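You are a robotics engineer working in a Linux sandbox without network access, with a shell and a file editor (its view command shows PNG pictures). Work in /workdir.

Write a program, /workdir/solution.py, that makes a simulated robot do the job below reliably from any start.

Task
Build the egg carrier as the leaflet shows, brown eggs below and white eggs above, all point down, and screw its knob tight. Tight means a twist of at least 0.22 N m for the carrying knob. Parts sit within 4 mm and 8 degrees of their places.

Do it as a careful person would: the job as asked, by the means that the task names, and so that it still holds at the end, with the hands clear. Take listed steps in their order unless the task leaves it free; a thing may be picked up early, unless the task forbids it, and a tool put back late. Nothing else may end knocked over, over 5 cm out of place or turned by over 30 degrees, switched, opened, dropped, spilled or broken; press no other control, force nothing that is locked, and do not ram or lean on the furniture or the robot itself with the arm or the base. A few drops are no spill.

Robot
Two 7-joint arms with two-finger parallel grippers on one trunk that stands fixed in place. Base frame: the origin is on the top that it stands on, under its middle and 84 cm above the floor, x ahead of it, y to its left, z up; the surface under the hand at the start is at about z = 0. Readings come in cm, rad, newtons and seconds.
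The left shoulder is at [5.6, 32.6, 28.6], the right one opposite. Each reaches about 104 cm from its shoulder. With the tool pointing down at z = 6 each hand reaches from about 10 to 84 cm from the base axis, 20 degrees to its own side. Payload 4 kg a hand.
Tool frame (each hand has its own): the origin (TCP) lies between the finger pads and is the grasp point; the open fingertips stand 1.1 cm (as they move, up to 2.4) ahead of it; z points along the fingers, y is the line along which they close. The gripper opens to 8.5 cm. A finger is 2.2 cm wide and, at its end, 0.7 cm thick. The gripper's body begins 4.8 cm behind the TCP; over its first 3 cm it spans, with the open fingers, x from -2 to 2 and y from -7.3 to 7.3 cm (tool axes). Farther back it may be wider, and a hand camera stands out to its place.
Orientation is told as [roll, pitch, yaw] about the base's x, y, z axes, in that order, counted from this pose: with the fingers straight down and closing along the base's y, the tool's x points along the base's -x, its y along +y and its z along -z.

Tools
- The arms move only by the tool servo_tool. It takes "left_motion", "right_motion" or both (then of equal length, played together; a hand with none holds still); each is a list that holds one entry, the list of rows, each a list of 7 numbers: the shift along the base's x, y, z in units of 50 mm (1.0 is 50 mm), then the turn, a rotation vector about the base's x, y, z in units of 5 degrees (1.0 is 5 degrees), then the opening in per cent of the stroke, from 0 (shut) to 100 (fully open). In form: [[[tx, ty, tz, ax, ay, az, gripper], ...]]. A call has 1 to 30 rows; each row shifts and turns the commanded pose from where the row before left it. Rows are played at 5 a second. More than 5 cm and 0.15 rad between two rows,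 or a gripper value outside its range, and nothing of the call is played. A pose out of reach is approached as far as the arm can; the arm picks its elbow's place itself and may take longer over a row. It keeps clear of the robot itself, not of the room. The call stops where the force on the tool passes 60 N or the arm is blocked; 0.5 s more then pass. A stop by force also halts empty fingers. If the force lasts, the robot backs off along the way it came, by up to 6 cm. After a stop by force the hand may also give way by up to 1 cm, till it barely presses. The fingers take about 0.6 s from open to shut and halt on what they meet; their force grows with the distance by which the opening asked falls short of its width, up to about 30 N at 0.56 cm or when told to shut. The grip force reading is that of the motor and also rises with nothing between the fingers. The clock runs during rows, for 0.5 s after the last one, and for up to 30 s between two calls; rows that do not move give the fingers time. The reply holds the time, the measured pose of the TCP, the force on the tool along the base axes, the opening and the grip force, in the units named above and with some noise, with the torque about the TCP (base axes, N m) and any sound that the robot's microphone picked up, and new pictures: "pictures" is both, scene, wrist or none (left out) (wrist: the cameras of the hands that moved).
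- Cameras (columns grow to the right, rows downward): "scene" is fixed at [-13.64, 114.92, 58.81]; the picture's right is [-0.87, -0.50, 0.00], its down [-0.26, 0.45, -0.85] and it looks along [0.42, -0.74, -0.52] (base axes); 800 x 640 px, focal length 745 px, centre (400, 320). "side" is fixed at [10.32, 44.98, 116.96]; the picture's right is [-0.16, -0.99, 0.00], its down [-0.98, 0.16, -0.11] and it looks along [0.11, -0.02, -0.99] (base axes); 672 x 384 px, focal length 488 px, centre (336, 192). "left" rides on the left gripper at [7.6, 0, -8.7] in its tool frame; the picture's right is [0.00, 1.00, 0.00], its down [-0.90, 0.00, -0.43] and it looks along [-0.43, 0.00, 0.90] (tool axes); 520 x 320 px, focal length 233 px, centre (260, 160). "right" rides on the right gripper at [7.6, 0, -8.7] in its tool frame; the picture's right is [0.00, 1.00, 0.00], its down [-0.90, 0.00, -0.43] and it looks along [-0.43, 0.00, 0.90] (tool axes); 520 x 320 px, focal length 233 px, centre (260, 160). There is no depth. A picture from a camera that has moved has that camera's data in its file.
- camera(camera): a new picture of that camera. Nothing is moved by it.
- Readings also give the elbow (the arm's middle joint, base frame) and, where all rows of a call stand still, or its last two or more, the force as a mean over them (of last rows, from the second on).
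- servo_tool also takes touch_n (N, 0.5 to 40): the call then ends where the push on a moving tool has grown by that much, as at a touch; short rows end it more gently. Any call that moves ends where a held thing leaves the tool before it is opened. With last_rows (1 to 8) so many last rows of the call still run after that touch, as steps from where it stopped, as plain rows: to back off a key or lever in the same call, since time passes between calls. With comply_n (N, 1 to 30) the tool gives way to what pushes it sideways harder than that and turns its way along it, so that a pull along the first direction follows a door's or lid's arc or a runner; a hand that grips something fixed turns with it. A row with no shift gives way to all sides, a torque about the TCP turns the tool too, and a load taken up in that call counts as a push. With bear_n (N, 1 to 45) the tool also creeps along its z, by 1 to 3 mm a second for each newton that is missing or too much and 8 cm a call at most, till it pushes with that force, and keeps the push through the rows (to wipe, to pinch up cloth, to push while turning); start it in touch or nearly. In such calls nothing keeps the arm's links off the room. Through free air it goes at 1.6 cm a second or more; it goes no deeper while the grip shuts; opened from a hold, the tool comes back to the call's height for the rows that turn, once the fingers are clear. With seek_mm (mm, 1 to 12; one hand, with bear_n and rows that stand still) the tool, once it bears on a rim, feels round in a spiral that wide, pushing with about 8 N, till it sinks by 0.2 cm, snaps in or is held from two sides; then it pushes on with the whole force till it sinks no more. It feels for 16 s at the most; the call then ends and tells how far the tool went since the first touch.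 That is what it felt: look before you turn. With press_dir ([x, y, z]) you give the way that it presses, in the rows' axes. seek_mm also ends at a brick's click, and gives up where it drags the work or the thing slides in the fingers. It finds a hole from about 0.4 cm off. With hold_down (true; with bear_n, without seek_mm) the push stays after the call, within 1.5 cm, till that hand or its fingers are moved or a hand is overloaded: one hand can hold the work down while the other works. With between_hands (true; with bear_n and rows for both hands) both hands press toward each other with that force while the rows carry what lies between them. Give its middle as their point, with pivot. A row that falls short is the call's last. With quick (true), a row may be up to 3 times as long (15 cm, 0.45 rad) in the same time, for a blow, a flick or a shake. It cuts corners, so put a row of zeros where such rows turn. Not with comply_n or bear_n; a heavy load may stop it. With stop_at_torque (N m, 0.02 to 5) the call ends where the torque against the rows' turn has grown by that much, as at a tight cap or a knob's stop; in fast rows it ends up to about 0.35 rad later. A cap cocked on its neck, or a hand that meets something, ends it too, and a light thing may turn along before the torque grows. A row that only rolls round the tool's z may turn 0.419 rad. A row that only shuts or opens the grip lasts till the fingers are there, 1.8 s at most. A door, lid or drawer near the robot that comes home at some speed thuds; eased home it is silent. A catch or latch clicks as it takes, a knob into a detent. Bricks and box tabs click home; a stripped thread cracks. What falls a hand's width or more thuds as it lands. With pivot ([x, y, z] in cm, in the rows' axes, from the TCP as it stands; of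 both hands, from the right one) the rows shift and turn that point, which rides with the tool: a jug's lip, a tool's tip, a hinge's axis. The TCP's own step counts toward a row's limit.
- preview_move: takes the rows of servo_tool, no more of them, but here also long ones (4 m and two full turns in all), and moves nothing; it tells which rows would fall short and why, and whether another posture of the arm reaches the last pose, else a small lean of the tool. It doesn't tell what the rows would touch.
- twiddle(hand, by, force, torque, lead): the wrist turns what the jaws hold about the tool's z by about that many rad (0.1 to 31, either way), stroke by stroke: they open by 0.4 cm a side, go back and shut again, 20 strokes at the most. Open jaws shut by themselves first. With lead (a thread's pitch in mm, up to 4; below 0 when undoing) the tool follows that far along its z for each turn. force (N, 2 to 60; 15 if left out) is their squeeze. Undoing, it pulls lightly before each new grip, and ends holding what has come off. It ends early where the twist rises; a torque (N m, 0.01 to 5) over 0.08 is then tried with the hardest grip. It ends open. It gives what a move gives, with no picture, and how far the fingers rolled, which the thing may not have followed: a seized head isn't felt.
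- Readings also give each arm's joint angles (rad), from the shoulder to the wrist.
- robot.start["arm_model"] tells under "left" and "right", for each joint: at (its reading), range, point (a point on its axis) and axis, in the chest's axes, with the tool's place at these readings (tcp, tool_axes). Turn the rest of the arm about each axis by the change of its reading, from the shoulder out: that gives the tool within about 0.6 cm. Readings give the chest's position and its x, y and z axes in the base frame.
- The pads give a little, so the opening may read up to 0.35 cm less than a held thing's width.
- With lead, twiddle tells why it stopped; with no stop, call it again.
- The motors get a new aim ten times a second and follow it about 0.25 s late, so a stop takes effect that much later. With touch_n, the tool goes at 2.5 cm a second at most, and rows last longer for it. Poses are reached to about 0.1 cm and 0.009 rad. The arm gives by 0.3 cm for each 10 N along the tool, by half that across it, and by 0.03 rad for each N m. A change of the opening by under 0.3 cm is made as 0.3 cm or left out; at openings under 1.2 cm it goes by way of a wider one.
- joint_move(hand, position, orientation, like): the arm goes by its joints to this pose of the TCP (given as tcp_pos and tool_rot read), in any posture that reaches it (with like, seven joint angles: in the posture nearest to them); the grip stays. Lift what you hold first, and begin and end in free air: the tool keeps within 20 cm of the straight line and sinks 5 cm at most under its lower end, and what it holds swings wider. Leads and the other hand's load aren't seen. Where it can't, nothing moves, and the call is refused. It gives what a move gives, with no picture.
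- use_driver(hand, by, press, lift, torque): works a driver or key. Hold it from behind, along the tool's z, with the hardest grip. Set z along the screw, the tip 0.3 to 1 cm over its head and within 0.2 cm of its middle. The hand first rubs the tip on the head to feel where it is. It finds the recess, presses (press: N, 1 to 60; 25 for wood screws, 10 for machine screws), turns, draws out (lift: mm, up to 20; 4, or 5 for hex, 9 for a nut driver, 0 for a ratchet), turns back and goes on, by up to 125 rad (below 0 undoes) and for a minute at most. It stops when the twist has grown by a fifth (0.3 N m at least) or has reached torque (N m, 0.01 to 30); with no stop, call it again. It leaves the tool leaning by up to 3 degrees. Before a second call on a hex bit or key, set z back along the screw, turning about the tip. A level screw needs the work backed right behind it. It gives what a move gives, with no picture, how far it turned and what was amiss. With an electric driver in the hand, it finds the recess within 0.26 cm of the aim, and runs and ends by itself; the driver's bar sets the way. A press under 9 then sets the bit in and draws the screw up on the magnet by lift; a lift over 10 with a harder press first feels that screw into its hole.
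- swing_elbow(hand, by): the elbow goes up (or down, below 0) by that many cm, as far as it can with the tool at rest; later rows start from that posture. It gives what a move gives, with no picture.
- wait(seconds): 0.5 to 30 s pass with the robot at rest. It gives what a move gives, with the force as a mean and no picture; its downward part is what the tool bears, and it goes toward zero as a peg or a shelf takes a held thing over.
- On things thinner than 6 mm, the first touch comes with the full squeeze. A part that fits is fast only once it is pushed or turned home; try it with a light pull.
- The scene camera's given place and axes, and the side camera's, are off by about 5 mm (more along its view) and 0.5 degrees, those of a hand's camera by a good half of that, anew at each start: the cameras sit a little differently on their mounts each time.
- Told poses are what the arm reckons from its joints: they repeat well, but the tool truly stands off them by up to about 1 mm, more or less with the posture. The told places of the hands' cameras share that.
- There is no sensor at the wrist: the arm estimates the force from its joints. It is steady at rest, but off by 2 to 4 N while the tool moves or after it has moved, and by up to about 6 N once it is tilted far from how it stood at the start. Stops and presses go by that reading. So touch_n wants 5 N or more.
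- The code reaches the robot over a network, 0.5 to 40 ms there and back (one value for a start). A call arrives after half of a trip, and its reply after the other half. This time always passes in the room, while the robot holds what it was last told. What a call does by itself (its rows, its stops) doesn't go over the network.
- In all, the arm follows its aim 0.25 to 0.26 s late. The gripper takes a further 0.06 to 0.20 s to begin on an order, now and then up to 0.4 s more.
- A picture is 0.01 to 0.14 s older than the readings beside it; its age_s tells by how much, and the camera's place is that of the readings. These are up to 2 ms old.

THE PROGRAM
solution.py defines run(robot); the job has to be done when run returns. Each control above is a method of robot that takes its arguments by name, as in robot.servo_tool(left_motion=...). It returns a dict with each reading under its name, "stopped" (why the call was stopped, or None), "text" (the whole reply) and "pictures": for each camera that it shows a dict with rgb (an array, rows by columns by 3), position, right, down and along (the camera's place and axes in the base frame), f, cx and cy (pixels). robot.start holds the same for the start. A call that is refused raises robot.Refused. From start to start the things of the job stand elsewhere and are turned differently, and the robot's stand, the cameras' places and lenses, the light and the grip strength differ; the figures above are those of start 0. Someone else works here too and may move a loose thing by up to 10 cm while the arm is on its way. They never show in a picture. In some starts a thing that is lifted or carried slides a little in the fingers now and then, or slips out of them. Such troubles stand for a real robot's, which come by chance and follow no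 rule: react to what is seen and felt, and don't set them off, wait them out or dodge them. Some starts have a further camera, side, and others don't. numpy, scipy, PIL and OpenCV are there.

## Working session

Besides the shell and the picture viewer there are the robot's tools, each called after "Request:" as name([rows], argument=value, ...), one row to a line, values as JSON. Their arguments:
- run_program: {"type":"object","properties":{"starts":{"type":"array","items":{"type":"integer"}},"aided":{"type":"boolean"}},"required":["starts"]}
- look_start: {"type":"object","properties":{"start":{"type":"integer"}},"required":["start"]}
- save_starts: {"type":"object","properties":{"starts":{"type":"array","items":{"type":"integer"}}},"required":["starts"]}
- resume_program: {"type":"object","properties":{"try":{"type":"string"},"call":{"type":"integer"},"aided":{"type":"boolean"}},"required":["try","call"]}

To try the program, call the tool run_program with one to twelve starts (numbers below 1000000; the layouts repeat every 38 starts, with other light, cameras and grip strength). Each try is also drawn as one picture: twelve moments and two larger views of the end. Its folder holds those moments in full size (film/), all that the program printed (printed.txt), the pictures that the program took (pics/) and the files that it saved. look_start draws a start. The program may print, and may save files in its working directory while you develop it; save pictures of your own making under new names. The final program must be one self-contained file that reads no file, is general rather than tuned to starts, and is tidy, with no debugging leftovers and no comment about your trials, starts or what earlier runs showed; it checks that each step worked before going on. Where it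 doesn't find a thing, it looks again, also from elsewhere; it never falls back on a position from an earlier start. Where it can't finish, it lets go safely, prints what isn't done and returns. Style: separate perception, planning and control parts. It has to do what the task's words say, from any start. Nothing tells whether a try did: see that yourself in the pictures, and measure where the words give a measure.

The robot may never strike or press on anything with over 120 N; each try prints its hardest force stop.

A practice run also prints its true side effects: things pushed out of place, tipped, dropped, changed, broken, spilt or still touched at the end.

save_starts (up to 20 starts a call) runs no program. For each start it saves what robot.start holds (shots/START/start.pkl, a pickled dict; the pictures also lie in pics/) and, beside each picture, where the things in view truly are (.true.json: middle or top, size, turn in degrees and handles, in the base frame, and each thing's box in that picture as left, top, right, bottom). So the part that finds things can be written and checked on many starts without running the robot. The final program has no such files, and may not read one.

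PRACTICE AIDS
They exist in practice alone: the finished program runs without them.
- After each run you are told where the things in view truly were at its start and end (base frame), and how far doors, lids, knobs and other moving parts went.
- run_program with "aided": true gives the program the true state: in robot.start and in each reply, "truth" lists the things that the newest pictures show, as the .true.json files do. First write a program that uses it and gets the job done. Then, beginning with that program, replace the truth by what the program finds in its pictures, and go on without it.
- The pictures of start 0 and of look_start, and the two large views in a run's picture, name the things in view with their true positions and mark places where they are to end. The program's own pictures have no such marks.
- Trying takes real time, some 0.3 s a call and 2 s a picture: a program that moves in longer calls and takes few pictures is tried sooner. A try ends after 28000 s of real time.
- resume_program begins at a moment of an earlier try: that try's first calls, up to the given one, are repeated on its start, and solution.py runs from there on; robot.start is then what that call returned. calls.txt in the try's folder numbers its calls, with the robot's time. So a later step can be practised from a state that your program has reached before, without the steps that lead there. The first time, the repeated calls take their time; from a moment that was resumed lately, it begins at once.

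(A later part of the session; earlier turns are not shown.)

```bash
cd /workdir && ls && wc -l src/*.py exp/*.py *.py && cat src/a_head.py src/b_parts.py
```

```text
__pycache__
base_x.py
col_t.py
dev.py
exp
kin_t.py
meas.py
meas1.py
meas2.py
mk.sh
ov_t.py
pics
room2.py
room3.py
room_t.py
runs
shots
solution.py
src
start0
t1.py
t2.py
t3.py
tl.py
tools_truth.py
view
    61 src/a_head.py
   277 src/b_parts.py
   178 src/c_robot.py
   284 src/d1_outline.py
   132 src/d2_find.py
   180 src/e1_space.py
    80 src/f_arm.py
     1 exp/arm.py
   103 exp/common.py
    11 exp/e1.py
    32 exp/e2.py
    12 exp/e3.py
    22 exp/e4.py
    51 exp/e5.py
    29 exp/fake.py
    43 exp/survey.py
    41 base_x.py
    24 col_t.py
    14 dev.py
    34 kin_t.py
    78 meas.py
    34 meas1.py
    42 meas2.py
    17 ov_t.py
    15 room2.py
    21 room3.py
    15 room_t.py
  1249 solution.py
    14 t1.py
     7 t2.py
     8 t3.py
    38 tl.py
     8 tools_truth.py
  3155 total
"""Builds the egg carrier of the leaflet with two arms and their hand cameras.

The file has five parts: models (parts, robot, kitchen), perception, planning,
control, and the job itself.  Lengths are in cm, in the robot's base frame.
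"""
from dataclasses import dataclass, field, replace
from functools import cached_property

import cv2
import numpy as np
from scipy.spatial.transform import Rotation

X, Y, UP = np.eye(3)
TOOL_DOWN = np.diag([-1.0, 1.0, -1.0])


def unit(v):
    v = np.asarray(v, float)
    return v / np.maximum(np.linalg.norm(v, axis=-1, keepdims=True), 1e-12)


def length(v):
    return np.sqrt((np.asarray(v, float) ** 2).sum(-1))


def turn(rotvec):
    return Rotation.from_rotvec(rotvec).as_matrix()


def turn_between(a, b):
    """Rotation vector(s) that take the orientation a to the orientation b."""
    return Rotation.from_matrix(b @ np.swapaxes(a, -1, -2)).as_rotvec()


def spin(degrees):
    """Rotation(s) about the vertical."""
    return turn(np.multiply.outer(np.radians(degrees), UP))


def upright_to(axis):
    """The least rotation that takes the vertical to this axis."""
    normal = np.cross(UP, axis)
    if length(normal) < 1e-9:
        return np.eye(3) if axis[2] > 0 else turn(np.pi * X)
    return turn(unit(normal) * np.arctan2(length(normal), axis[2]))


def angle(a, b):
    """Angle between two directions, in degrees."""
    return np.degrees(np.arccos(np.clip((unit(a) * unit(b)).sum(-1), -1, 1)))


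def tool_axes(heading, tilt):
    """Tool orientation(s): turned by heading about the vertical, and tilted about the
    closing line so that the camera sinks (tilt > 0) or rises (tilt < 0).  In degrees."""
    return spin(heading) @ turn(np.multiply.outer(-np.radians(tilt), Y)) @ TOOL_DOWN


def circle(radius, z=0.0, n=48, centre=(0.0, 0.0)):
    a = np.arange(n) * 2 * np.pi / n
    return np.stack([centre[0] + radius * np.cos(a), centre[1] + radius * np.sin(a), np.full(n, z)], 1)
# =============================================================================
# Models: the parts and the kitchen
# =============================================================================

@dataclass(frozen=True, eq=False)
class Solid:
    """A box, drum or egg-like ellipsoid, with the berth that the robot gives it."""
    form: str
    p: np.ndarray
    half: tuple
    R: np.ndarray = field(default_factory=lambda: np.eye(3))
    berth: float = 0.0

    def distance(self, points):
        local, half = (points - self.p) @ self.R, np.array(self.half)
        if self.form == "egg":
            scaled = length(local / half)
            return scaled * (scaled - 1) / np.maximum(length(local / half ** 2), 1e-9)
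        if self.form == "drum":
            out = np.stack([length(local[..., :2]) - half[0], np.abs(local[..., 2]) - half[2]], -1)
        else:
            out = np.abs(local) - half
        return length(np.maximum(out, 0)) + np.minimum(out.max(-1), 0)

    def chord(self, points, eye):
        """How much of the line from each point to the eye runs inside."""
        start, way = (points - self.p) @ self.R / self.half, (eye - points) @ self.R / self.half
        enter, leave = 0.0, 1.0
        for axes in {"box": ([0], [1], [2]), "drum": ([0, 1], [2]), "egg": ([0, 1, 2],)}[self.form]:
            a = (way[..., axes] ** 2).sum(-1) + 1e-12
            b = (start[..., axes] * way[..., axes]).sum(-1)
            root = np.sqrt(np.maximum(b * b - a * ((start[..., axes] ** 2).sum(-1) - 1), 0))
            enter, leave = np.maximum(enter, (-b - root) / a), np.minimum(leave, (root - b) / a)
        return np.maximum(leave - enter, 0) * length(eye - points)


def box(low, high, berth=0.0):
    low, high = np.array(low, float), np.array(high, float)
    return Solid("box", (low + high) / 2, tuple((high - low) / 2), berth=berth)


def bar(a, b, radius, berth=0.0):
    a, b = np.array(a, float), np.array(b, float)
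    return Solid("drum", (a + b) / 2, (radius, radius, length(b - a) / 2), upright_to(unit(b - a)), berth)


@dataclass(frozen=True)
class Shape:
    """A round part: its profile (radius, height above its middle) from the underside round to
    the top, and the ring of six holes that it may have."""
    profile: tuple
    hole_ring: float = 0.0
    hole_radius: float = 0.0

    @cached_property
    def drums(self):
        """Radius, bottom and top of the drums that enclose it."""
        return [(max(r, s), a, b) for (r, a), (s, b) in zip(self.profile, self.profile[1:]) if b > a]

    @cached_property
    def radius(self):
        return max(r for r, _ in self.profile)

    @cached_property
    def half_height(self):
        return -min(z for _, z in self.profile)


def egg_shape(radius=2.14, half=2.85, taper=0.105):
    t = np.linspace(0, np.pi, 61)
    return Shape(tuple(zip(radius * np.sin(t) * (1 - taper * np.cos(t)), -half * np.cos(t))))


def bored(*outside):
    """The profile of a part that slides on the post."""
    low, high = outside[0][1], outside[-1][1]
    return (BORE, low + 0.3), (BORE, low), *outside, (BORE, high), (BORE, high - 0.3)


BORE, POST_RADIUS, POST_LENGTH = 0.5, 0.45, 18.4
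SHAPES = {
    "brown egg": egg_shape(),
    "white egg": egg_shape(),
    "short spacer": Shape(bored((1.0, -1.0), (1.0, 1.0))),
    "long spacer": Shape(bored((1.0, -2.1), (1.0, 2.1))),
    "plate": Shape(bored((7.8, -1.1), (7.8, -0.75), (1.1, -0.75), (1.1, 1.1)), 5.3, 1.85),
    "lid": Shape(bored((5.8, -1.1), (5.8, -0.75), (1.1, -0.75), (1.1, 1.1)), 3.6, 0.8),
    "knob": Shape(((0.45, -1.5), (0.45, -1.8), (0.95, -1.8), (0.95, -0.3), (1.8, 0.0), (1.8, 1.4), (1.4, 1.8), (0, 1.8))),
    "stand": Shape(((0, -0.6), (6.0, -0.6), (6.0, 0.3), (5.7, 0.6), (POST_RADIUS, 0.6), (POST_RADIUS, 17.2),
                    (0.4, 17.2), (0.4, 18.9), (0.3, 0.6 + POST_LENGTH), (0, 0.6 + POST_LENGTH))),
    "tray": Shape(((0, -1.0), (15.3, -1.0)), hole_radius=1.8),
}
TRAY_HALF = (12.2, 9.2, 1.0)
TRAY_HOLES = np.array([(x, y, 1.0) for x in (-9, -3, 3, 9) for y in (-6, 0, 6)], float)
EGG_WAIST = 0.3         # the widest ring lies this far above an egg's middle
EGG_SEAT = 1.2          # an egg's middle above the hole that it sits in
MAT_TOP = 1.4


@dataclass(eq=False)
class Part:
    """A thing of the job; the third column of R is its axis, up when it is the right way up."""
    kind: str
    p: np.ndarray
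    R: np.ndarray = field(default_factory=lambda: np.eye(3))

    @property
    def shape(self):
        return SHAPES[self.kind]

    @property
    def axis(self):
        return self.R[:, 2]

    @property
    def lean(self):
        return angle(self.axis, UP)

    @property
    def is_egg(self):
        return self.kind.endswith("egg")

    @property
    def is_spacer(self):
        return self.kind.endswith("spacer")

    def at(self, local):
        return self.p + np.asarray(local, float) @ self.R.T

    def moved(self, p, R):
        """This part, given in the frame p, R, as seen from the base."""
        return Part(self.kind, p + R @ self.p, R @ self.R)

    def seen_from(self, p, R):
        return Part(self.kind, (self.p - p) @ R, R.T @ self.R)

    def holes(self):
        if self.kind == "tray":
            return self.at(TRAY_HOLES)
        return self.at(circle(self.shape.hole_ring, self.shape.drums[0][2], 6))

    def drop(self):
        """How far its lowest point lies under its middle."""
        r, z = np.array(self.shape.profile).T
        return np.max(r * length(self.axis[:2]) - z * self.axis[2])

    def solids(self, berth=0.0):
        if self.is_egg:
            half = self.shape.radius, self.shape.radius, self.shape.half_height - 0.05
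            return [Solid("egg", self.at(0.12 * UP), half, self.R, berth)]
        if self.kind == "tray":
            return [Solid("box", self.p, TRAY_HALF, self.R, berth)]
        return [Solid("drum", self.at((a + b) / 2 * UP), (r, r, (b - a) / 2), self.R, berth)
                for r, a, b in self.shape.drums]

    def balls(self):
        """Balls (x, y, z, radius) that outline the part."""
        if self.is_egg:
            local = [(0, 0, EGG_WAIST, self.shape.radius), (0, 0, 1.0, 1.85), (0, 0, -0.6, 1.9), (0, 0, -1.35, 1.5)]
        else:
            local = [(x, y, z, 0.0) for r, a, b in self.shape.drums for z in np.linspace(a, b, 1 + round(b - a))
                     for x, y, _ in circle(r, n=max(8, round(5 * r)))]
            local += [(x, y, z, 0.3) for r, a, _ in self.shape.drums for ring in np.arange(2.0, r - 0.5, 1.6)
                      for x, y, z in circle(ring, a + 0.3, round(3.5 * ring))]
        local = np.array(local, float)
        return np.hstack([self.at(local[:, :3]), local[:, 3:]])


class Kitchen:
    """The fixed furnishing round the mat.  The robot stands somewhere along the counter, so
    all of it is laid out from the place of the egg tray, which the cameras give."""

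    def __init__(self, tray):
        self.origin = tray.p * (1, 1, 0) - (6.0, 19.3, 0)
        self.mat = self._box((-9.0, -57.5, 0), (21.0, 29.5, MAT_TOP))
        self.counter = self._box((-35, -170, -10), (45, 31.5, 0))
        slope = turn(np.radians(28) * Y)
        self.leaflet = Solid("box", self.origin + (31.4, -19.8, 13.5), (0.5, 21.0, 15.6), slope, 0.15)
        self.behind_leaflet = [self._box((25.5, -41, 0), (45, 1, 3))]
        self.pegs = [self._post(16.4, y, 0.35, 2.5, 0.15) for y in (-22.5, -16.5, -10.5)]
        self.clutter = [
            self._post(34.3, 11.8, 6.2, 17.5, 0.4),            # canister
            self._post(26.0, -52.0, 3.7, 24.0, 0.6),           # washing-up liquid
            self._post(33.0, -46.5, 4.8, 29.5, 0.6),           # spray bottle
            self._post(23.5, -65.0, 6.0, 16.5, 0.6),           # jug
            self._box((-8.5, -99, 0), (19.5, -71, 11.5), 0.6),  # pan
            self._box((20, -130, 0), (45, -68, 22), 1.0),      # colander and tubs
            self._box((30, -68, 0), (45, -50, 32), 1.0),       # bottles
        ]
        self.walls = [
            self._box((13.7, -10.5, 46.5), (45, 46, 140), 1.2),   # shelf with the dish rack
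            self._box((15.5, -115, 45.5), (45, -10, 140), 1.2),   # spice shelves
            self._box((28, -13, 36), (45, -7, 47), 1.0),          # shelf brackets
            self._box((44, -200, -10), (60, 200, 140), 1.5),      # back wall
            self._box((19.5, 44.5, -84), (45, 160, 140), 1.5),    # side wall
        ]

    def _box(self, low, high, berth=0.0):
        return box(self.origin + low, self.origin + high, berth)

    def _post(self, x, y, radius, height, berth):
        return bar(self.origin + (x, y, 0), self.origin + (x, y, height), radius, berth)

    def solids(self):
        return [self.mat, self.counter, self.leaflet] + self.pegs + self.clutter + self.walls


class Obstacles:
    """Distances to a set of solids."""

    def __init__(self, solids):
        self.solids = list(solids)
        middles = np.array([s.p for s in self.solids]).reshape(-1, 3)
        spans = np.array([np.abs(s.R) @ s.half + s.berth for s in self.solids]).reshape(-1, 3)
        self.low, self.high = middles - spans, middles + spans

    def clearance(self, centres, radii, limit=3.0):
        """The least gap, up to the limit, of each of n groups of balls (n, m, 3)."""
        gaps = np.full(len(centres), limit)
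        if not len(centres):
            return gaps
        reach = np.broadcast_to(radii, centres.shape[1:2]) + limit
        low, high = (centres - reach[:, None]).min(1), (centres + reach[:, None]).max(1)
        near = ((low[:, None] < self.high) & (high[:, None] > self.low)).all(2)
        for k in np.flatnonzero(near.any(0)):
            rows, solid = near[:, k], self.solids[k]
            gaps[rows] = np.minimum(gaps[rows], (solid.distance(centres[rows]) - radii).min(1) - solid.berth)
        return gaps

    def hide(self, points, eye):
        """Which of the points cannot be seen from the eye."""
        hidden = np.zeros(len(points), bool)
        if len(points) and self.solids:
            middle = points.mean(0)
            way, spread = unit(eye - middle), length(points - middle).max()
            offset, size = (self.low + self.high) / 2 - middle, length(self.high - self.low) / 2 + spread
            along = np.clip(offset @ way, 0, length(eye - middle))
            for k in np.flatnonzero(length(offset - along[:, None] * way) < size):
                hidden |= self.solids[k].chord(points, eye) > 0.35
        return hidden


class World:
    """What is known of the scene: the fixtures, the loose parts and the parts built in."""

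    def __init__(self, tray):
        self.tray, self.kitchen, self.stand = tray, Kitchen(tray), None
        self.loose, self.built = [], []

    def parts(self):
        return [part for part in (self.tray, self.stand, *self.built, *self.loose) if part]

    def solids(self, without=()):
        return self.kitchen.solids() + [s for part in self.parts() if part not in without for s in part.solids()]

    def room(self, *without):
        return Obstacles(self.solids(without))

    def floor(self, points):
        """Height of the surface that would bear a thing at these points."""
        height = np.zeros(np.shape(points)[:-1])
        for base in [self.kitchen.mat] + [part.solids()[0] for part in (self.tray, self.stand) if part]:
            level = np.asarray(points) * (1, 1, 0) + base.p[2] * UP
            height = np.where(base.distance(level) < 0, np.maximum(height, base.p[2] + base.half[2]), height)
        return height

    def holes(self):
        """The holes in which an egg can sit."""
        return np.vstack([part.holes() for part in (self.tray, *self.built) if part.kind in ("tray", "plate")])

    def spots(self, pitch):
        """Points on the counter and the mat round the job that the furnishing leaves free."""
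        x, y = np.meshgrid(np.arange(-28, 38, pitch), np.arange(-68, 32, pitch))
        points = self.kitchen.origin + np.stack([x.ravel(), y.ravel(), 0 * x.ravel()], 1)
        points[:, 2] = self.floor(points)
        furnishing = Obstacles(self.kitchen.clutter + [self.kitchen.leaflet] + self.kitchen.behind_leaflet)
        return points[furnishing.clearance(points[:, None] + UP, np.zeros(1)) > 0]
```

```bash
cd /workdir && cat src/c_robot.py src/d1_outline.py
```

```text
# =============================================================================
# Models: the robot
# =============================================================================

FULL_OPENING = 8.53
CAMERA_AT = np.array([7.6, 0.0, -8.7])
CAMERA_AXES = np.stack([Y, unit([-0.90, 0.0, -0.43]), unit([-0.43, 0.0, 0.90])], 1)     # right, down, along


def finger_advance(opening):
    """How much farther ahead the fingers stand at this opening than when fully open."""
    return np.sqrt(5.75 ** 2 - (3.7 - (FULL_OPENING - opening) / 2) ** 2) - 4.4


def finger_tip(opening):
    return 1.1 + finger_advance(opening)


def finger_pads(opening):
    """Points on the two finger ends, in the tool frame."""
    tip, inner = finger_tip(opening), opening / 2
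    return np.array([(x, side * y, tip - back, 0.0) for side in (-1, 1) for y in (inner, inner + 0.75)
                     for x in (-1.1, 0.0, 1.1) for back in (0.0, 0.9, 1.9, 3.0)])


def hand_balls(opening):
    """Balls (x, y, z, radius) that cover the hand behind its finger ends, in the tool frame."""
    advance, half = finger_advance(opening), opening / 2
    knuckle = np.array([half + 2.45, advance - 4.0])
    crank = np.array([6.2 - 0.21 * (FULL_OPENING - opening) / 2, -8.7 + 0.55 * (FULL_OPENING - opening) / 2])
    joint, pivot = np.array([half + 0.8, advance - 3.3]), np.array([1.3, -7.7])
    links = [(np.array([half + 0.7, advance - 1.6]), 0.6, 0.6), (joint, 1.3, 0.7)]
    links += [(joint + (pivot - joint) * t, 1.35, 0.65) for t in (0.25, 0.5, 0.75, 1.0)]
    links += [((joint + knuckle) / 2, 0.6, 0.8)]
    links += [(knuckle + (crank - knuckle) * t, 0.6, 0.85) for t in (0.0, 0.33, 0.67, 1.0)]
    balls = [(x * wide, side * y, z, r) for (y, z), wide, r in links for side in (-1, 1) for x in (-1, 1)]
    balls += [(0, y, -8.2, 1.9) for y in (-2.3, 0, 2.3)] + [(0, y, -6.5, 1.75) for y in (-1.0, 1.0)]
    balls += [(x, y, -11.0, 1.2) for x, y, _ in circle(2.7, n=10)]
    balls += [(0, 0, z, 4.0) for z in (-14.0, -16.5, -19.0, -22.0)] + [(0, 0, -26.0, 5.0)]
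    balls += [(-4.95, y, z, 0.75) for y in (-0.8, 0.0, 0.8) for z in (-8.95, -10.5, -12.1)]      # plug
    balls += [(-3.8, 0, -9.3, 1.1), (5.2, 0, -11.3, 1.0), (8.2, 0, -9.9, 2.1)]                   # camera
    balls += [(5.6, y, -15.0, 1.9) for y in (-3.2, -1.1, 1.1, 3.2)]
    return np.array(balls, float)


def hand_body(opening):
    return np.vstack([finger_pads(opening), hand_balls(opening)])


def hand_in_sight(opening):
    """Small balls that fill what a hand's camera sees of the hand."""
    tip, links = finger_tip(opening), hand_balls(opening)[:44]
    fingers = [(x, side * (opening / 2 + out), tip - back, 0.42) for side in (-1, 1)
               for x in np.linspace(-0.75, 0.75, 5) for back in np.arange(0.35, 3.8, 0.35)
               for out in (0.4, 0.5 + 0.25 * back)]
    return np.vstack([fingers, links, links[-16:] * (1, 1.1, 1, 1) + (0.4, 0, -0.6, 0)])


HAND_ROUGH = np.array([(0, 0, -1.0, 3.5), (0, 4.0, -5.5, 3.2), (0, -4.0, -5.5, 3.2), (0, 0, -11.0, 4.0),
                       (7.0, 0, -10.5, 3.0), (0, 0, -17.0, 4.5)])


def carried(balls, p, R):
    """Balls given in the tool frame, for the tool poses p, R: centres (n, m, 3)."""
    return p[:, None] + balls[:, :3] @ np.swapaxes(R, 1, 2)


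class Chain:
    """Kinematics of one arm, for many postures at once."""

    LINK_BALLS = [(1, 3, 0.3, 5.8), (1, 3, 0.5, 5.6), (1, 3, 0.7, 5.8), (1, 3, 0.86, 6.0), (1, 3, 1.0, 6.8),
                  (3, 5, 0.22, 6.0), (3, 5, 0.42, 5.0), (3, 5, 0.62, 4.8), (3, 5, 0.82, 5.2), (3, 5, 1.0, 5.7)]

    def __init__(self, model, chest):
        R, shift, points, axes = np.eye(3), np.zeros(3), [], []
        for point, axis, at in zip(np.array(model["point"]), model["axis"], model["at"]):
            points.append(R @ point + shift)
            axes.append(R @ axis)
            back = turn(-at * unit(axis))
            shift, R = shift + R @ (point - back @ point), R @ back
        points.append(R @ model["tcp"] + shift)
        self.base = points[0] + chest
        self.links = np.diff(points, axis=0)
        self.signs = np.sign(np.sum(axes, axis=1))
        self.low, self.high = np.array(model["range"]).T
        rise = self.links[:, 2]
        self.shoulder = self.base + rise[0] * UP
        self.upper, self.fore, self.hand = rise[1:3].sum(), rise[3:5].sum(), rise[5:7].sum()

    def frames(self, q):
        """Tool position, tool orientation, and a point and the direction of each joint's axis."""
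        q = np.atleast_2d(q) * self.signs
        cos, sin = np.cos(q)[..., None], np.sin(q)[..., None]
        x, y, z, p = (np.tile(v, (len(q), 1)) for v in (X, Y, UP, self.base))
        points, axes = [], []
        for i, link in enumerate(self.links):
            c, s = cos[:, i], sin[:, i]
            points.append(p)
            axes.append((y if i % 2 else z) * self.signs[i])
            if i % 2:
                z, x = c * z + s * x, c * x - s * z
            else:
                x, y = c * x + s * y, c * y - s * x
            p = p + x * link[0] + y * link[1] + z * link[2]
        return p, np.stack([-x, -y, z], 2), np.stack(points, 1), np.stack(axes, 1)

    def link_balls(self, points):
        centres = [points[:, a] + (points[:, b] - points[:, a]) * t for a, b, t, _ in self.LINK_BALLS]
        return np.stack(centres, 1), np.array([ball[3] for ball in self.LINK_BALLS])

    def track(self, q, p, R, steps=2):
        """Least joint motion from q to the poses p, R, as the servo does it; also the miss."""
        for step in range(steps + 1):
            now, axes_now, points, axes = self.frames(q)
            error = np.hstack([(p - now) / 100, 0.5 * np.cross(axes_now, R, axis=1).sum(2)])
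            if step == steps:
                return q, length(error * [100, 100, 100, 30, 30, 30])
            J = np.concatenate([np.cross(axes, now[:, None] - points) / 100, axes], 2)
            gram = np.swapaxes(J, 1, 2) @ J + 1e-5 * np.eye(6)
            q = q + np.clip((J @ np.linalg.solve(gram, error[..., None]))[..., 0], -0.4, 0.4)

    def slack(self, q):
        """How far the nearest joint is from its end, in rad."""
        return np.minimum(q - self.low, self.high - q).min(-1)

    def postures(self, p, R, swivels=(-70, -45, -20, 0, 20, 45, 70), slack=0.04):
        """All postures with the elbow at these swivel angles (0 is up) that reach the poses.
        Returns the index of the pose and the joint angles of each."""
        reach = p - self.hand * R[:, :, 2] - self.shoulder
        span = length(reach)
        index = np.repeat(np.flatnonzero((span > 23) & (span < self.upper + self.fore - 1.0)), len(swivels))
        swivel = np.radians(np.resize(swivels, len(index)))[:, None]
        span, along = span[index, None], unit(reach[index])
        aside = unit(np.cross(along, UP))
        out = np.cos(swivel) * np.cross(aside, along) + np.sin(swivel) * aside
        cos = (self.upper ** 2 + span ** 2 - self.fore ** 2) / (2 * self.upper * span)
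        upper = cos * along + np.sqrt(1 - cos ** 2) * out
        fore = unit(span * along - self.upper * upper)
        hinge = unit(np.cross(upper, fore))
        first = np.stack([np.cross(hinge, upper), hinge, upper], 2)
        second = np.stack([np.cross(hinge, fore), hinge, fore], 1) @ (R[index] * [-1, -1, 1])
        bend = np.radians(angle(upper, fore))[:, None]
        q = np.vstack([np.hstack([a, bend, b]) for a in self._euler(first) for b in self._euler(second)])
        q, index = (q * self.signs + np.pi) % (2 * np.pi) - np.pi, np.tile(index, 4)
        near = self.slack(q) > -0.05
        q, index = q[near], index[near]
        if len(q):
            q, miss = self.track(q, p[index], R[index], steps=3)
            good = (miss < 0.03) & (self.slack(q) > slack)
            q, index = q[good], index[good]
        return index, q

    @staticmethod
    def _euler(R):
        angles = np.stack([np.arctan2(R[:, 1, 2], R[:, 0, 2]), np.arccos(np.clip(R[:, 2, 2], -1, 1)),
                           np.arctan2(R[:, 2, 1], -R[:, 2, 0])], 1)
        return angles, angles * [1, -1, 1] + [np.pi, 0, np.pi]


CAMERA_MAST = [bar((-2, 0, 0), (-2, 0, 13), 6.0, 0.8), box((-13.5, -3.5, 10), (8.5, 6.5, 16), 0.8),
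               bar((-1.5, 0, 13), (-22, 0, 100), 2.5, 1.5)]


def column(chain):
    """An arm's pedestal and shoulder."""
    x, y, z = chain.shoulder
    return [bar((x, y, 0), (x, y, z - 7), 4.8, 0.3), box((x - 6.5, y - 3, 0), (x, y + 3, 10), 0.3),
            Solid("egg", chain.shoulder - UP, (6.8, 6.8, 8.0), berth=0.3)]


def arm_solids(chain, q):
    """An arm at rest, as an obstacle for the other one."""
    p, R, points, _ = (a[0] for a in chain.frames(q))
    overhang = 6 * unit(points[3] - points[1]), 5 * unit(points[5] - points[3])
    return column(chain) + [bar(points[1], points[3] + overhang[0], 6.5, 1.5),
                            bar(points[3], points[5] + overhang[1], 6.0, 1.5),
                            bar(points[5], p - 12 * R[:, 2], 5.0, 1.5),
                            Solid("box", p + R @ (3, 0, -7), (7.0, 7.3, 9.5), R, 1.5)]
# =============================================================================
# Perception: outlines in pictures
# =============================================================================

COLOURS = {     # ranges of hue (degrees), saturation and brightness
    "brown egg": ((8, 29), (0.27, 0.72), (0.08, 1.0)),
    "white egg": ((0, 360), (0.0, 0.33), (0.18, 1.0)),
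    "short spacer": ((0, 360), (0.0, 0.3), (0.14, 1.0)),
    "long spacer": ((0, 360), (0.0, 0.3), (0.14, 1.0)),
    "plate": ((200, 240), (0.35, 1.0), (0.05, 1.0)),
    "lid": ((40, 68), (0.45, 1.0), (0.12, 1.0)),
    "knob": ((0, 360), (0.0, 0.45), (0.0, 0.42)),
    "stand": ((0, 360), (0.0, 0.5), (0.0, 1.0)),
    "tray": ((28.5, 40), (0.55, 1.0), (0.12, 1.0)),
}


def turned_outline(eyes, profile, step, centre=(0.0, 0.0)):
    """The edges that a turned profile shows to each of the eyes (n, 3).  Yields points (n, m, 3),
    the outward normals of their planes of sight, and which of them show."""
    profile, origin = np.array(profile, float), np.array([*centre, 0.0])
    runs = np.diff(profile, axis=0)
    faces = unit(np.stack([runs[:, 1], -runs[:, 0]], 1))
    for k, (r, z) in enumerate(profile[1:-1]):
        out = circle(1.0, n=int(np.clip(2 * np.pi * r / step, 10, 22 / step)))
        points = origin + r * out + z * UP
        sight = eyes[:, None] - points
        before, after = (face[0] * out + face[1] * UP for face in faces[k:k + 2])
        first, second = (sight * before).sum(-1) > 0, (sight * after).sum(-1) > 0
        convex = runs[k, 0] * runs[k + 1, 1] > runs[k, 1] * runs[k + 1, 0]
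        if r <= BORE and faces[k:k + 2, 0].min() < 0:
            shown = second if faces[k, 0] < 0 else first
        elif length(runs[k:k + 2]).min() > 0.45:
            shown = (first | second) & convex
        else:
            shown = (first != second) & convex
        normals = unit(np.cross(np.cross(UP, out), sight))
        normals *= np.where((normals * (before + after)).sum(-1, keepdims=True) < 0, -1, 1)
        yield np.broadcast_to(points, sight.shape), normals, shown
    for (r, low), (wider, rise) in zip(profile, runs):
        if wider == 0 and rise > 1.0:
            toward = (eyes - origin) * (1, 1, 0)
            cos = np.minimum(r / np.maximum(length(toward), 1e-9), 1.0)[:, None]
            heights = np.linspace(low, low + rise, 3 + int(rise / step))[1:-1, None] * UP
            for side in (-1, 1):
                out = cos * unit(toward) + side * np.sqrt(1 - cos ** 2) * np.cross(UP, unit(toward))
                points = origin + r * out[:, None] + heights
                steep = length(toward) > r + 0.15 * np.abs(eyes[:, 2])
                yield points, np.broadcast_to(out[:, None], points.shape), np.tile(steep[:, None], len(heights))


def egg_outline(eyes, profile, step):
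    r, z = np.array(profile).T
    rise = unit(np.stack([np.gradient(z), -np.gradient(r)], 1))[:, 1]
    toward = unit(eyes)[:, None]
    across = unit(np.cross(toward, (0.01, 0.02, 1.0)))
    cos, sin, _ = circle(1.0, n=round(16 / step)).T[..., None]
    ring, reach = cos * across + sin * np.cross(toward, across), 2.4
    for _ in range(2):
        lean = np.minimum(reach / length(eyes)[:, None, None], 0.9)
        normals = np.sqrt(1 - lean ** 2) * ring + lean * toward
        points = unit(normals * (1, 1, 0)) * np.interp(normals[..., 2:], rise, r) + np.interp(normals[..., 2:], rise, z) * UP
        reach = (points * normals).sum(-1, keepdims=True)
    return points, normals, np.ones(points.shape[:2], bool)


def tray_outline(eyes, step):
    for out, along in ((X, Y), (-X, Y), (Y, X), (-Y, X)):
        half, facing = along @ TRAY_HALF, (eyes - out * TRAY_HALF) @ out > 0
        for edge, shown in ((out + UP, ~facing), (out - UP, facing)):
            points = edge * TRAY_HALF + np.arange(step - half, half, 1.5 * step)[:, None] * along
            normals = unit(np.cross(along, eyes[:, None] - points))
            normals *= np.where(normals @ edge < 0, -1, 1)[..., None]
            yield np.broadcast_to(points, normals.shape), normals, np.tile(shown[:, None], len(points))


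def outline(kind, eyes, step):
    """Outline points of a kind of part in its own frame, for each eye: as turned_outline, joined."""
    shape, model = SHAPES[kind], Part(kind, np.zeros(3))

    def joined(pieces, solids=()):
        points, normals, shown = (np.concatenate(column, 1) for column in zip(*pieces))
        for solid in solids:
            shown &= solid.chord(points, eyes[:, None]) < 0.3
        return points, normals, shown

    if model.is_egg:
        return egg_outline(eyes, shape.profile, step)
    if kind == "tray":
        return joined(tray_outline(eyes, step))
    body = joined(turned_outline(eyes, shape.profile, step), [] if model.is_spacer else model.solids())
    if not shape.hole_ring:
        return body
    r, (_, low, high) = shape.hole_radius, shape.drums[0]
    wall = (r + 1, high), (r, high), (r, low), (r + 1, low)
    rims = [rim for hole in model.holes() for rim in turned_outline(eyes, wall, 1.4 * step, hole[:2])]
    return joined([body, joined(rims, model.solids()[1:])])


def white_balanced(rgb):
    """The picture from 0 to 1, with the colour cast of its greyish areas taken out."""
    sample = rgb[::4, ::4].reshape(-1, 3)
    bright = sample.max(1)
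    grey = sample[(sample.min(1) > 0.68 * bright) & (bright > 45) & (bright < 240)]
    cast = np.median(grey / grey.mean(1, keepdims=True), 0) if len(grey) > 100 else 1.0
    return np.clip(rgb / (255 * cast), 0, 1).astype(np.float32)


@dataclass
class Trace:
    """Outline points in a picture: the points and the normals of their planes of sight in the base
    frame, their pixels, the outward directions in the picture, pixels per cm, and which show."""
    points: np.ndarray
    normals: np.ndarray
    pixels: np.ndarray
    across: np.ndarray
    scale: np.ndarray
    shown: np.ndarray

    def only(self, keep):
        return Trace(*(value[keep] for value in vars(self).values()))


class View:
    """A picture.  mount, which all pictures of a camera share, is the shift and turn by which the
    camera truly sits off its told place; cover are the solids of the robot that stood in sight."""

    def __init__(self, picture, mount, cover=(), opening=None):
        self.told_eye = np.array(picture["position"], float)
        self.told_axes = np.stack([picture[name] for name in ("right", "down", "along")], 1)
        self.f, self.centre = picture["f"], np.array([picture["cx"], picture["cy"]]) - 0.5
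        self.mount, self.cover = mount, Obstacles(cover)
        rgb = cv2.GaussianBlur(np.asarray(picture["rgb"], np.float32), (0, 0), 0.7)
        self.tones, self.hsv = np.log(rgb + 30), cv2.cvtColor(white_balanced(rgb), cv2.COLOR_RGB2HSV)
        self.depth = np.full(rgb.shape[:2], np.inf, np.float32)
        if opening is not None:
            self._mask_hand(opening)
        self.depth[:3] = self.depth[-3:] = self.depth[:, :3] = self.depth[:, -3:] = -np.inf
        self._colours, self._grains = {}, {}

    def _mask_hand(self, opening):
        self.depth[-22:] = 0.0
        balls = hand_in_sight(opening)
        local = (balls[:, :3] - CAMERA_AT) @ CAMERA_AXES - self.mount[:3]
        for (x, y, z), r in sorted(zip(local, balls[:, 3]), key=lambda ball: -ball[0][2]):
            u, v = self.centre + self.f * np.array([x, y]) / z
            cv2.circle(self.depth, (round(u), round(v)), round(self.f * r / z) + 3, float(z - r), -1)

    @property
    def eye(self):
        return self.told_eye + self.told_axes @ self.mount[:3]

    @property
    def axes(self):
        return self.told_axes @ turn(self.mount[3:])

    def project(self, points):
        """Pixels and depths of the points, and which of them are in the picture and clear of the hand."""
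        local = (points - self.eye) @ self.axes
        depth = np.maximum(local[..., 2], 1e-3)
        pixels = self.centre + self.f * local[..., :2] / depth[..., None]
        return pixels, depth, (depth > 2) & (depth < self.at(self.depth, pixels))

    def at(self, image, pixels):
        """The values of an image at the nearest pixels."""
        u, v = np.moveaxis(np.clip(pixels + 0.5, 0, np.array(image.shape[1::-1]) - 1).astype(int), -1, 0)
        return image[v, u]

    def sees(self, points, room):
        seen = self.project(points)[2]
        seen[seen] = ~(room.hide(points[seen], self.eye) | self.cover.hide(points[seen], self.eye))
        return seen

    def traces(self, kind, centres, R, step):
        """The outlines of a kind of part, turned by R, at each of the centres."""
        points, normals, shown = outline(kind, (self.eye - centres) @ R, step)
        points, normals = centres[:, None] + points @ R.T, normals @ R.T
        pixels, depth, clear = self.project(points)
        flat = (normals @ self.axes)[..., :2]
        return Trace(points, normals, pixels, unit(flat), self.f / (depth * length(flat) + 1e-6), shown & clear)

    def trace(self, part, room, step=0.3):
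        """The outline points of a part that nothing hides."""
        trace = self.traces(part.kind, part.p[None], part.R, step)
        trace = trace.only(trace.shown)
        return trace.only(self.sees(trace.points, room))

    def colour(self, kind):
        """Where the picture has the colour of this kind of part."""
        if kind not in self._colours:
            low, high = np.array(COLOURS[kind]).T
            self._colours[kind] = ((self.hsv >= low - 1e-4) & (self.hsv <= high + 1e-4)).all(-1)
        return self._colours[kind]

    def grain(self, blur):
        """The edges within about so many pixels: their doubled direction (two layers) and their clarity."""
        blur = round(2 * blur) / 2
        if blur not in self._grains:
            gx, gy = (cv2.Sobel(self.tones, -1, dx, 1 - dx, scale=0.125) for dx in (1, 0))
            tensor = np.dstack([(gx * gx - gy * gy).sum(-1), (2 * gx * gy).sum(-1), (gx * gx + gy * gy).sum(-1)])
            noise = 4 * np.percentile(tensor[::4, ::4, 2], 35) + 0.02 ** 2
            tensor = cv2.GaussianBlur(tensor, (0, 0), blur)
            self._grains[blur] = (tensor / (tensor[..., 2:] + noise)).astype(np.float16)
        return self._grains[blur]

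    def hints(self, kind, points, size):
        """At which of the points the picture has both edges and the kind's colour within the size."""
        pixels, depth, clear = self.project(points)
        blur = np.clip(round(0.5 * size * self.f / np.median(depth[clear] if clear.any() else depth)), 2, 16)
        coloured = cv2.GaussianBlur(self.colour(kind).astype(np.float32), (0, 0), 2 * blur)
        return (self.at(coloured, pixels) > 0.22) & (self.at(self.grain(blur), pixels)[..., 2] > 0.4)

    def agreement(self, kind, trace, blur=0.5):
        """For each outline point, from 0 to 1: does an edge of the right run and colour lie there?"""
        x, y = np.moveaxis(trace.across, -1, 0)
        edge = (self.at(self.grain(blur), trace.pixels)[..., :2] * np.stack([x * x - y * y, 2 * x * y], -1)).sum(-1)
        inside = self.at(self.colour(kind), trace.pixels - (2.0 + blur) * trace.across)
        return np.clip(edge, 0, 1) * np.where(inside, 1.0, 0.25)

    def edges(self, kind, trace, reach):
        """How many pixels outward of each outline point the likeliest edge lies, and its weight."""
        offsets = np.arange(-2 * round(reach) - 3, 2 * round(reach) + 4) / 2
        pixels = (trace.pixels[:, None] + offsets[:, None] * trace.across[:, None]).astype(np.float32)
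        tones = cv2.remap(self.tones, pixels[..., 0], pixels[..., 1], cv2.INTER_LINEAR, borderMode=cv2.BORDER_REPLICATE)
        slope = length(tones[:, 2:] - tones[:, :-2])
        before, peak, after, offsets = slope[:, :-2], slope[:, 1:-1], slope[:, 2:], offsets[2:-2]
        inside = self.at(self.colour(kind), pixels[:, 2:-2] - 2.5 * trace.across[:, None])
        weight = ((peak >= before) & (peak > after)) * peak ** 2 / (peak ** 2 + 0.06 ** 2) * np.where(inside, 1.0, 0.2)
        best = np.arange(len(peak)), np.argmax(weight * np.sqrt(peak) * np.exp(-(1.4 * offsets / reach) ** 2), 1)
        fraction = 0.25 * (before - after)[best] / np.minimum((before - 2 * peak + after)[best], -1e-6)
        return offsets[best[1]] + np.clip(fraction, -0.25, 0.25), weight[best]


def adjust(parts, spreads, views, rooms, reaches, mounts=(), frame=np.eye(3)):
    """Moves the parts, and the given camera mounts, until the outlines lie on the pictures' edges.
    A part's spread tells how far it may be off: three shifts and three turns, along the frame's axes.
    Each round looks for edges within its reach (cm).  Returns the parts and their remaining spreads."""
    parts, size = list(parts), 6 * (len(parts) + len(mounts))
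    stiffness = np.concatenate([*spreads, *[MOUNT_SPREAD] * len(mounts)]) ** -2.0
    moved, normal = np.zeros(size), np.diag(stiffness)
    for reach in reaches:
        rows = [row for k, (part, room) in enumerate(zip(parts, rooms)) for view in views
                for row in _edge_rows(part, k, view, room, reach, mounts, size)]
        if not rows:
            break
        J, miss, weight, slack = (np.concatenate(column) for column in zip(*rows))
        for k in range(2 * len(parts)):
            J[:, 3 * k:3 * k + 3] = J[:, 3 * k:3 * k + 3] @ frame
        step = np.zeros(size)
        for tolerance in (0.8, 0.5, 0.35, 0.3):
            trust = weight / (1 + ((miss - J @ step) / (tolerance * slack)) ** 2) ** 2 / (0.4 * slack) ** 2
            normal = J.T @ (J * trust[:, None]) + np.diag(stiffness)
            step = np.linalg.solve(normal, J.T @ (trust * miss) - stiffness * moved)
        moved += step
        changes = step.reshape(-1, 2, 3)
        parts = [Part(part.kind, part.p + frame @ shift, turn(frame @ twist) @ part.R)
                 for part, (shift, twist) in zip(parts, changes)]
        for mount, change in zip(mounts, changes[len(parts):]):
            mount += change.ravel()
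    return parts, np.sqrt(np.diag(np.linalg.inv(normal))).reshape(-1, 6)[:len(parts)]


def _edge_rows(part, index, view, room, reach, mounts, size):
    """What one view's edges say about one part: derivatives, misses, weights and reach, in pixels."""
    trace = view.trace(part, room)
    if len(trace.points) > 4:
        slack = np.clip(reach * np.median(trace.scale), 1.5, 16)
        miss, weight = view.edges(part.kind, trace, slack)
        pull, J = trace.normals * trace.scale[:, None], np.zeros((len(miss), size))
        J[:, 6 * index:6 * index + 6] = np.hstack([pull, np.cross(trace.points - part.p, pull)])
        for k, mount in enumerate(mounts):
            if mount is view.mount:
                first = size - 6 * (len(mounts) - k)
                J[:, first:first + 6] = -np.hstack([pull @ view.axes, np.cross(trace.points - view.eye, pull) @ view.axes])
        yield J, miss, weight, np.full(len(miss), slack)


MOUNT_SPREAD = np.array([0.4, 0.4, 0.6, 0.008, 0.008, 0.008])


def support(part, views, room):
    """From 0 to 1: how well the pictures bear out the part's outline.  Little of it in sight counts as poor."""
    scores = np.concatenate([view.agreement(part.kind, view.trace(part, room)) for view in views])
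    return scores.sum() / (len(scores) + 4)
```

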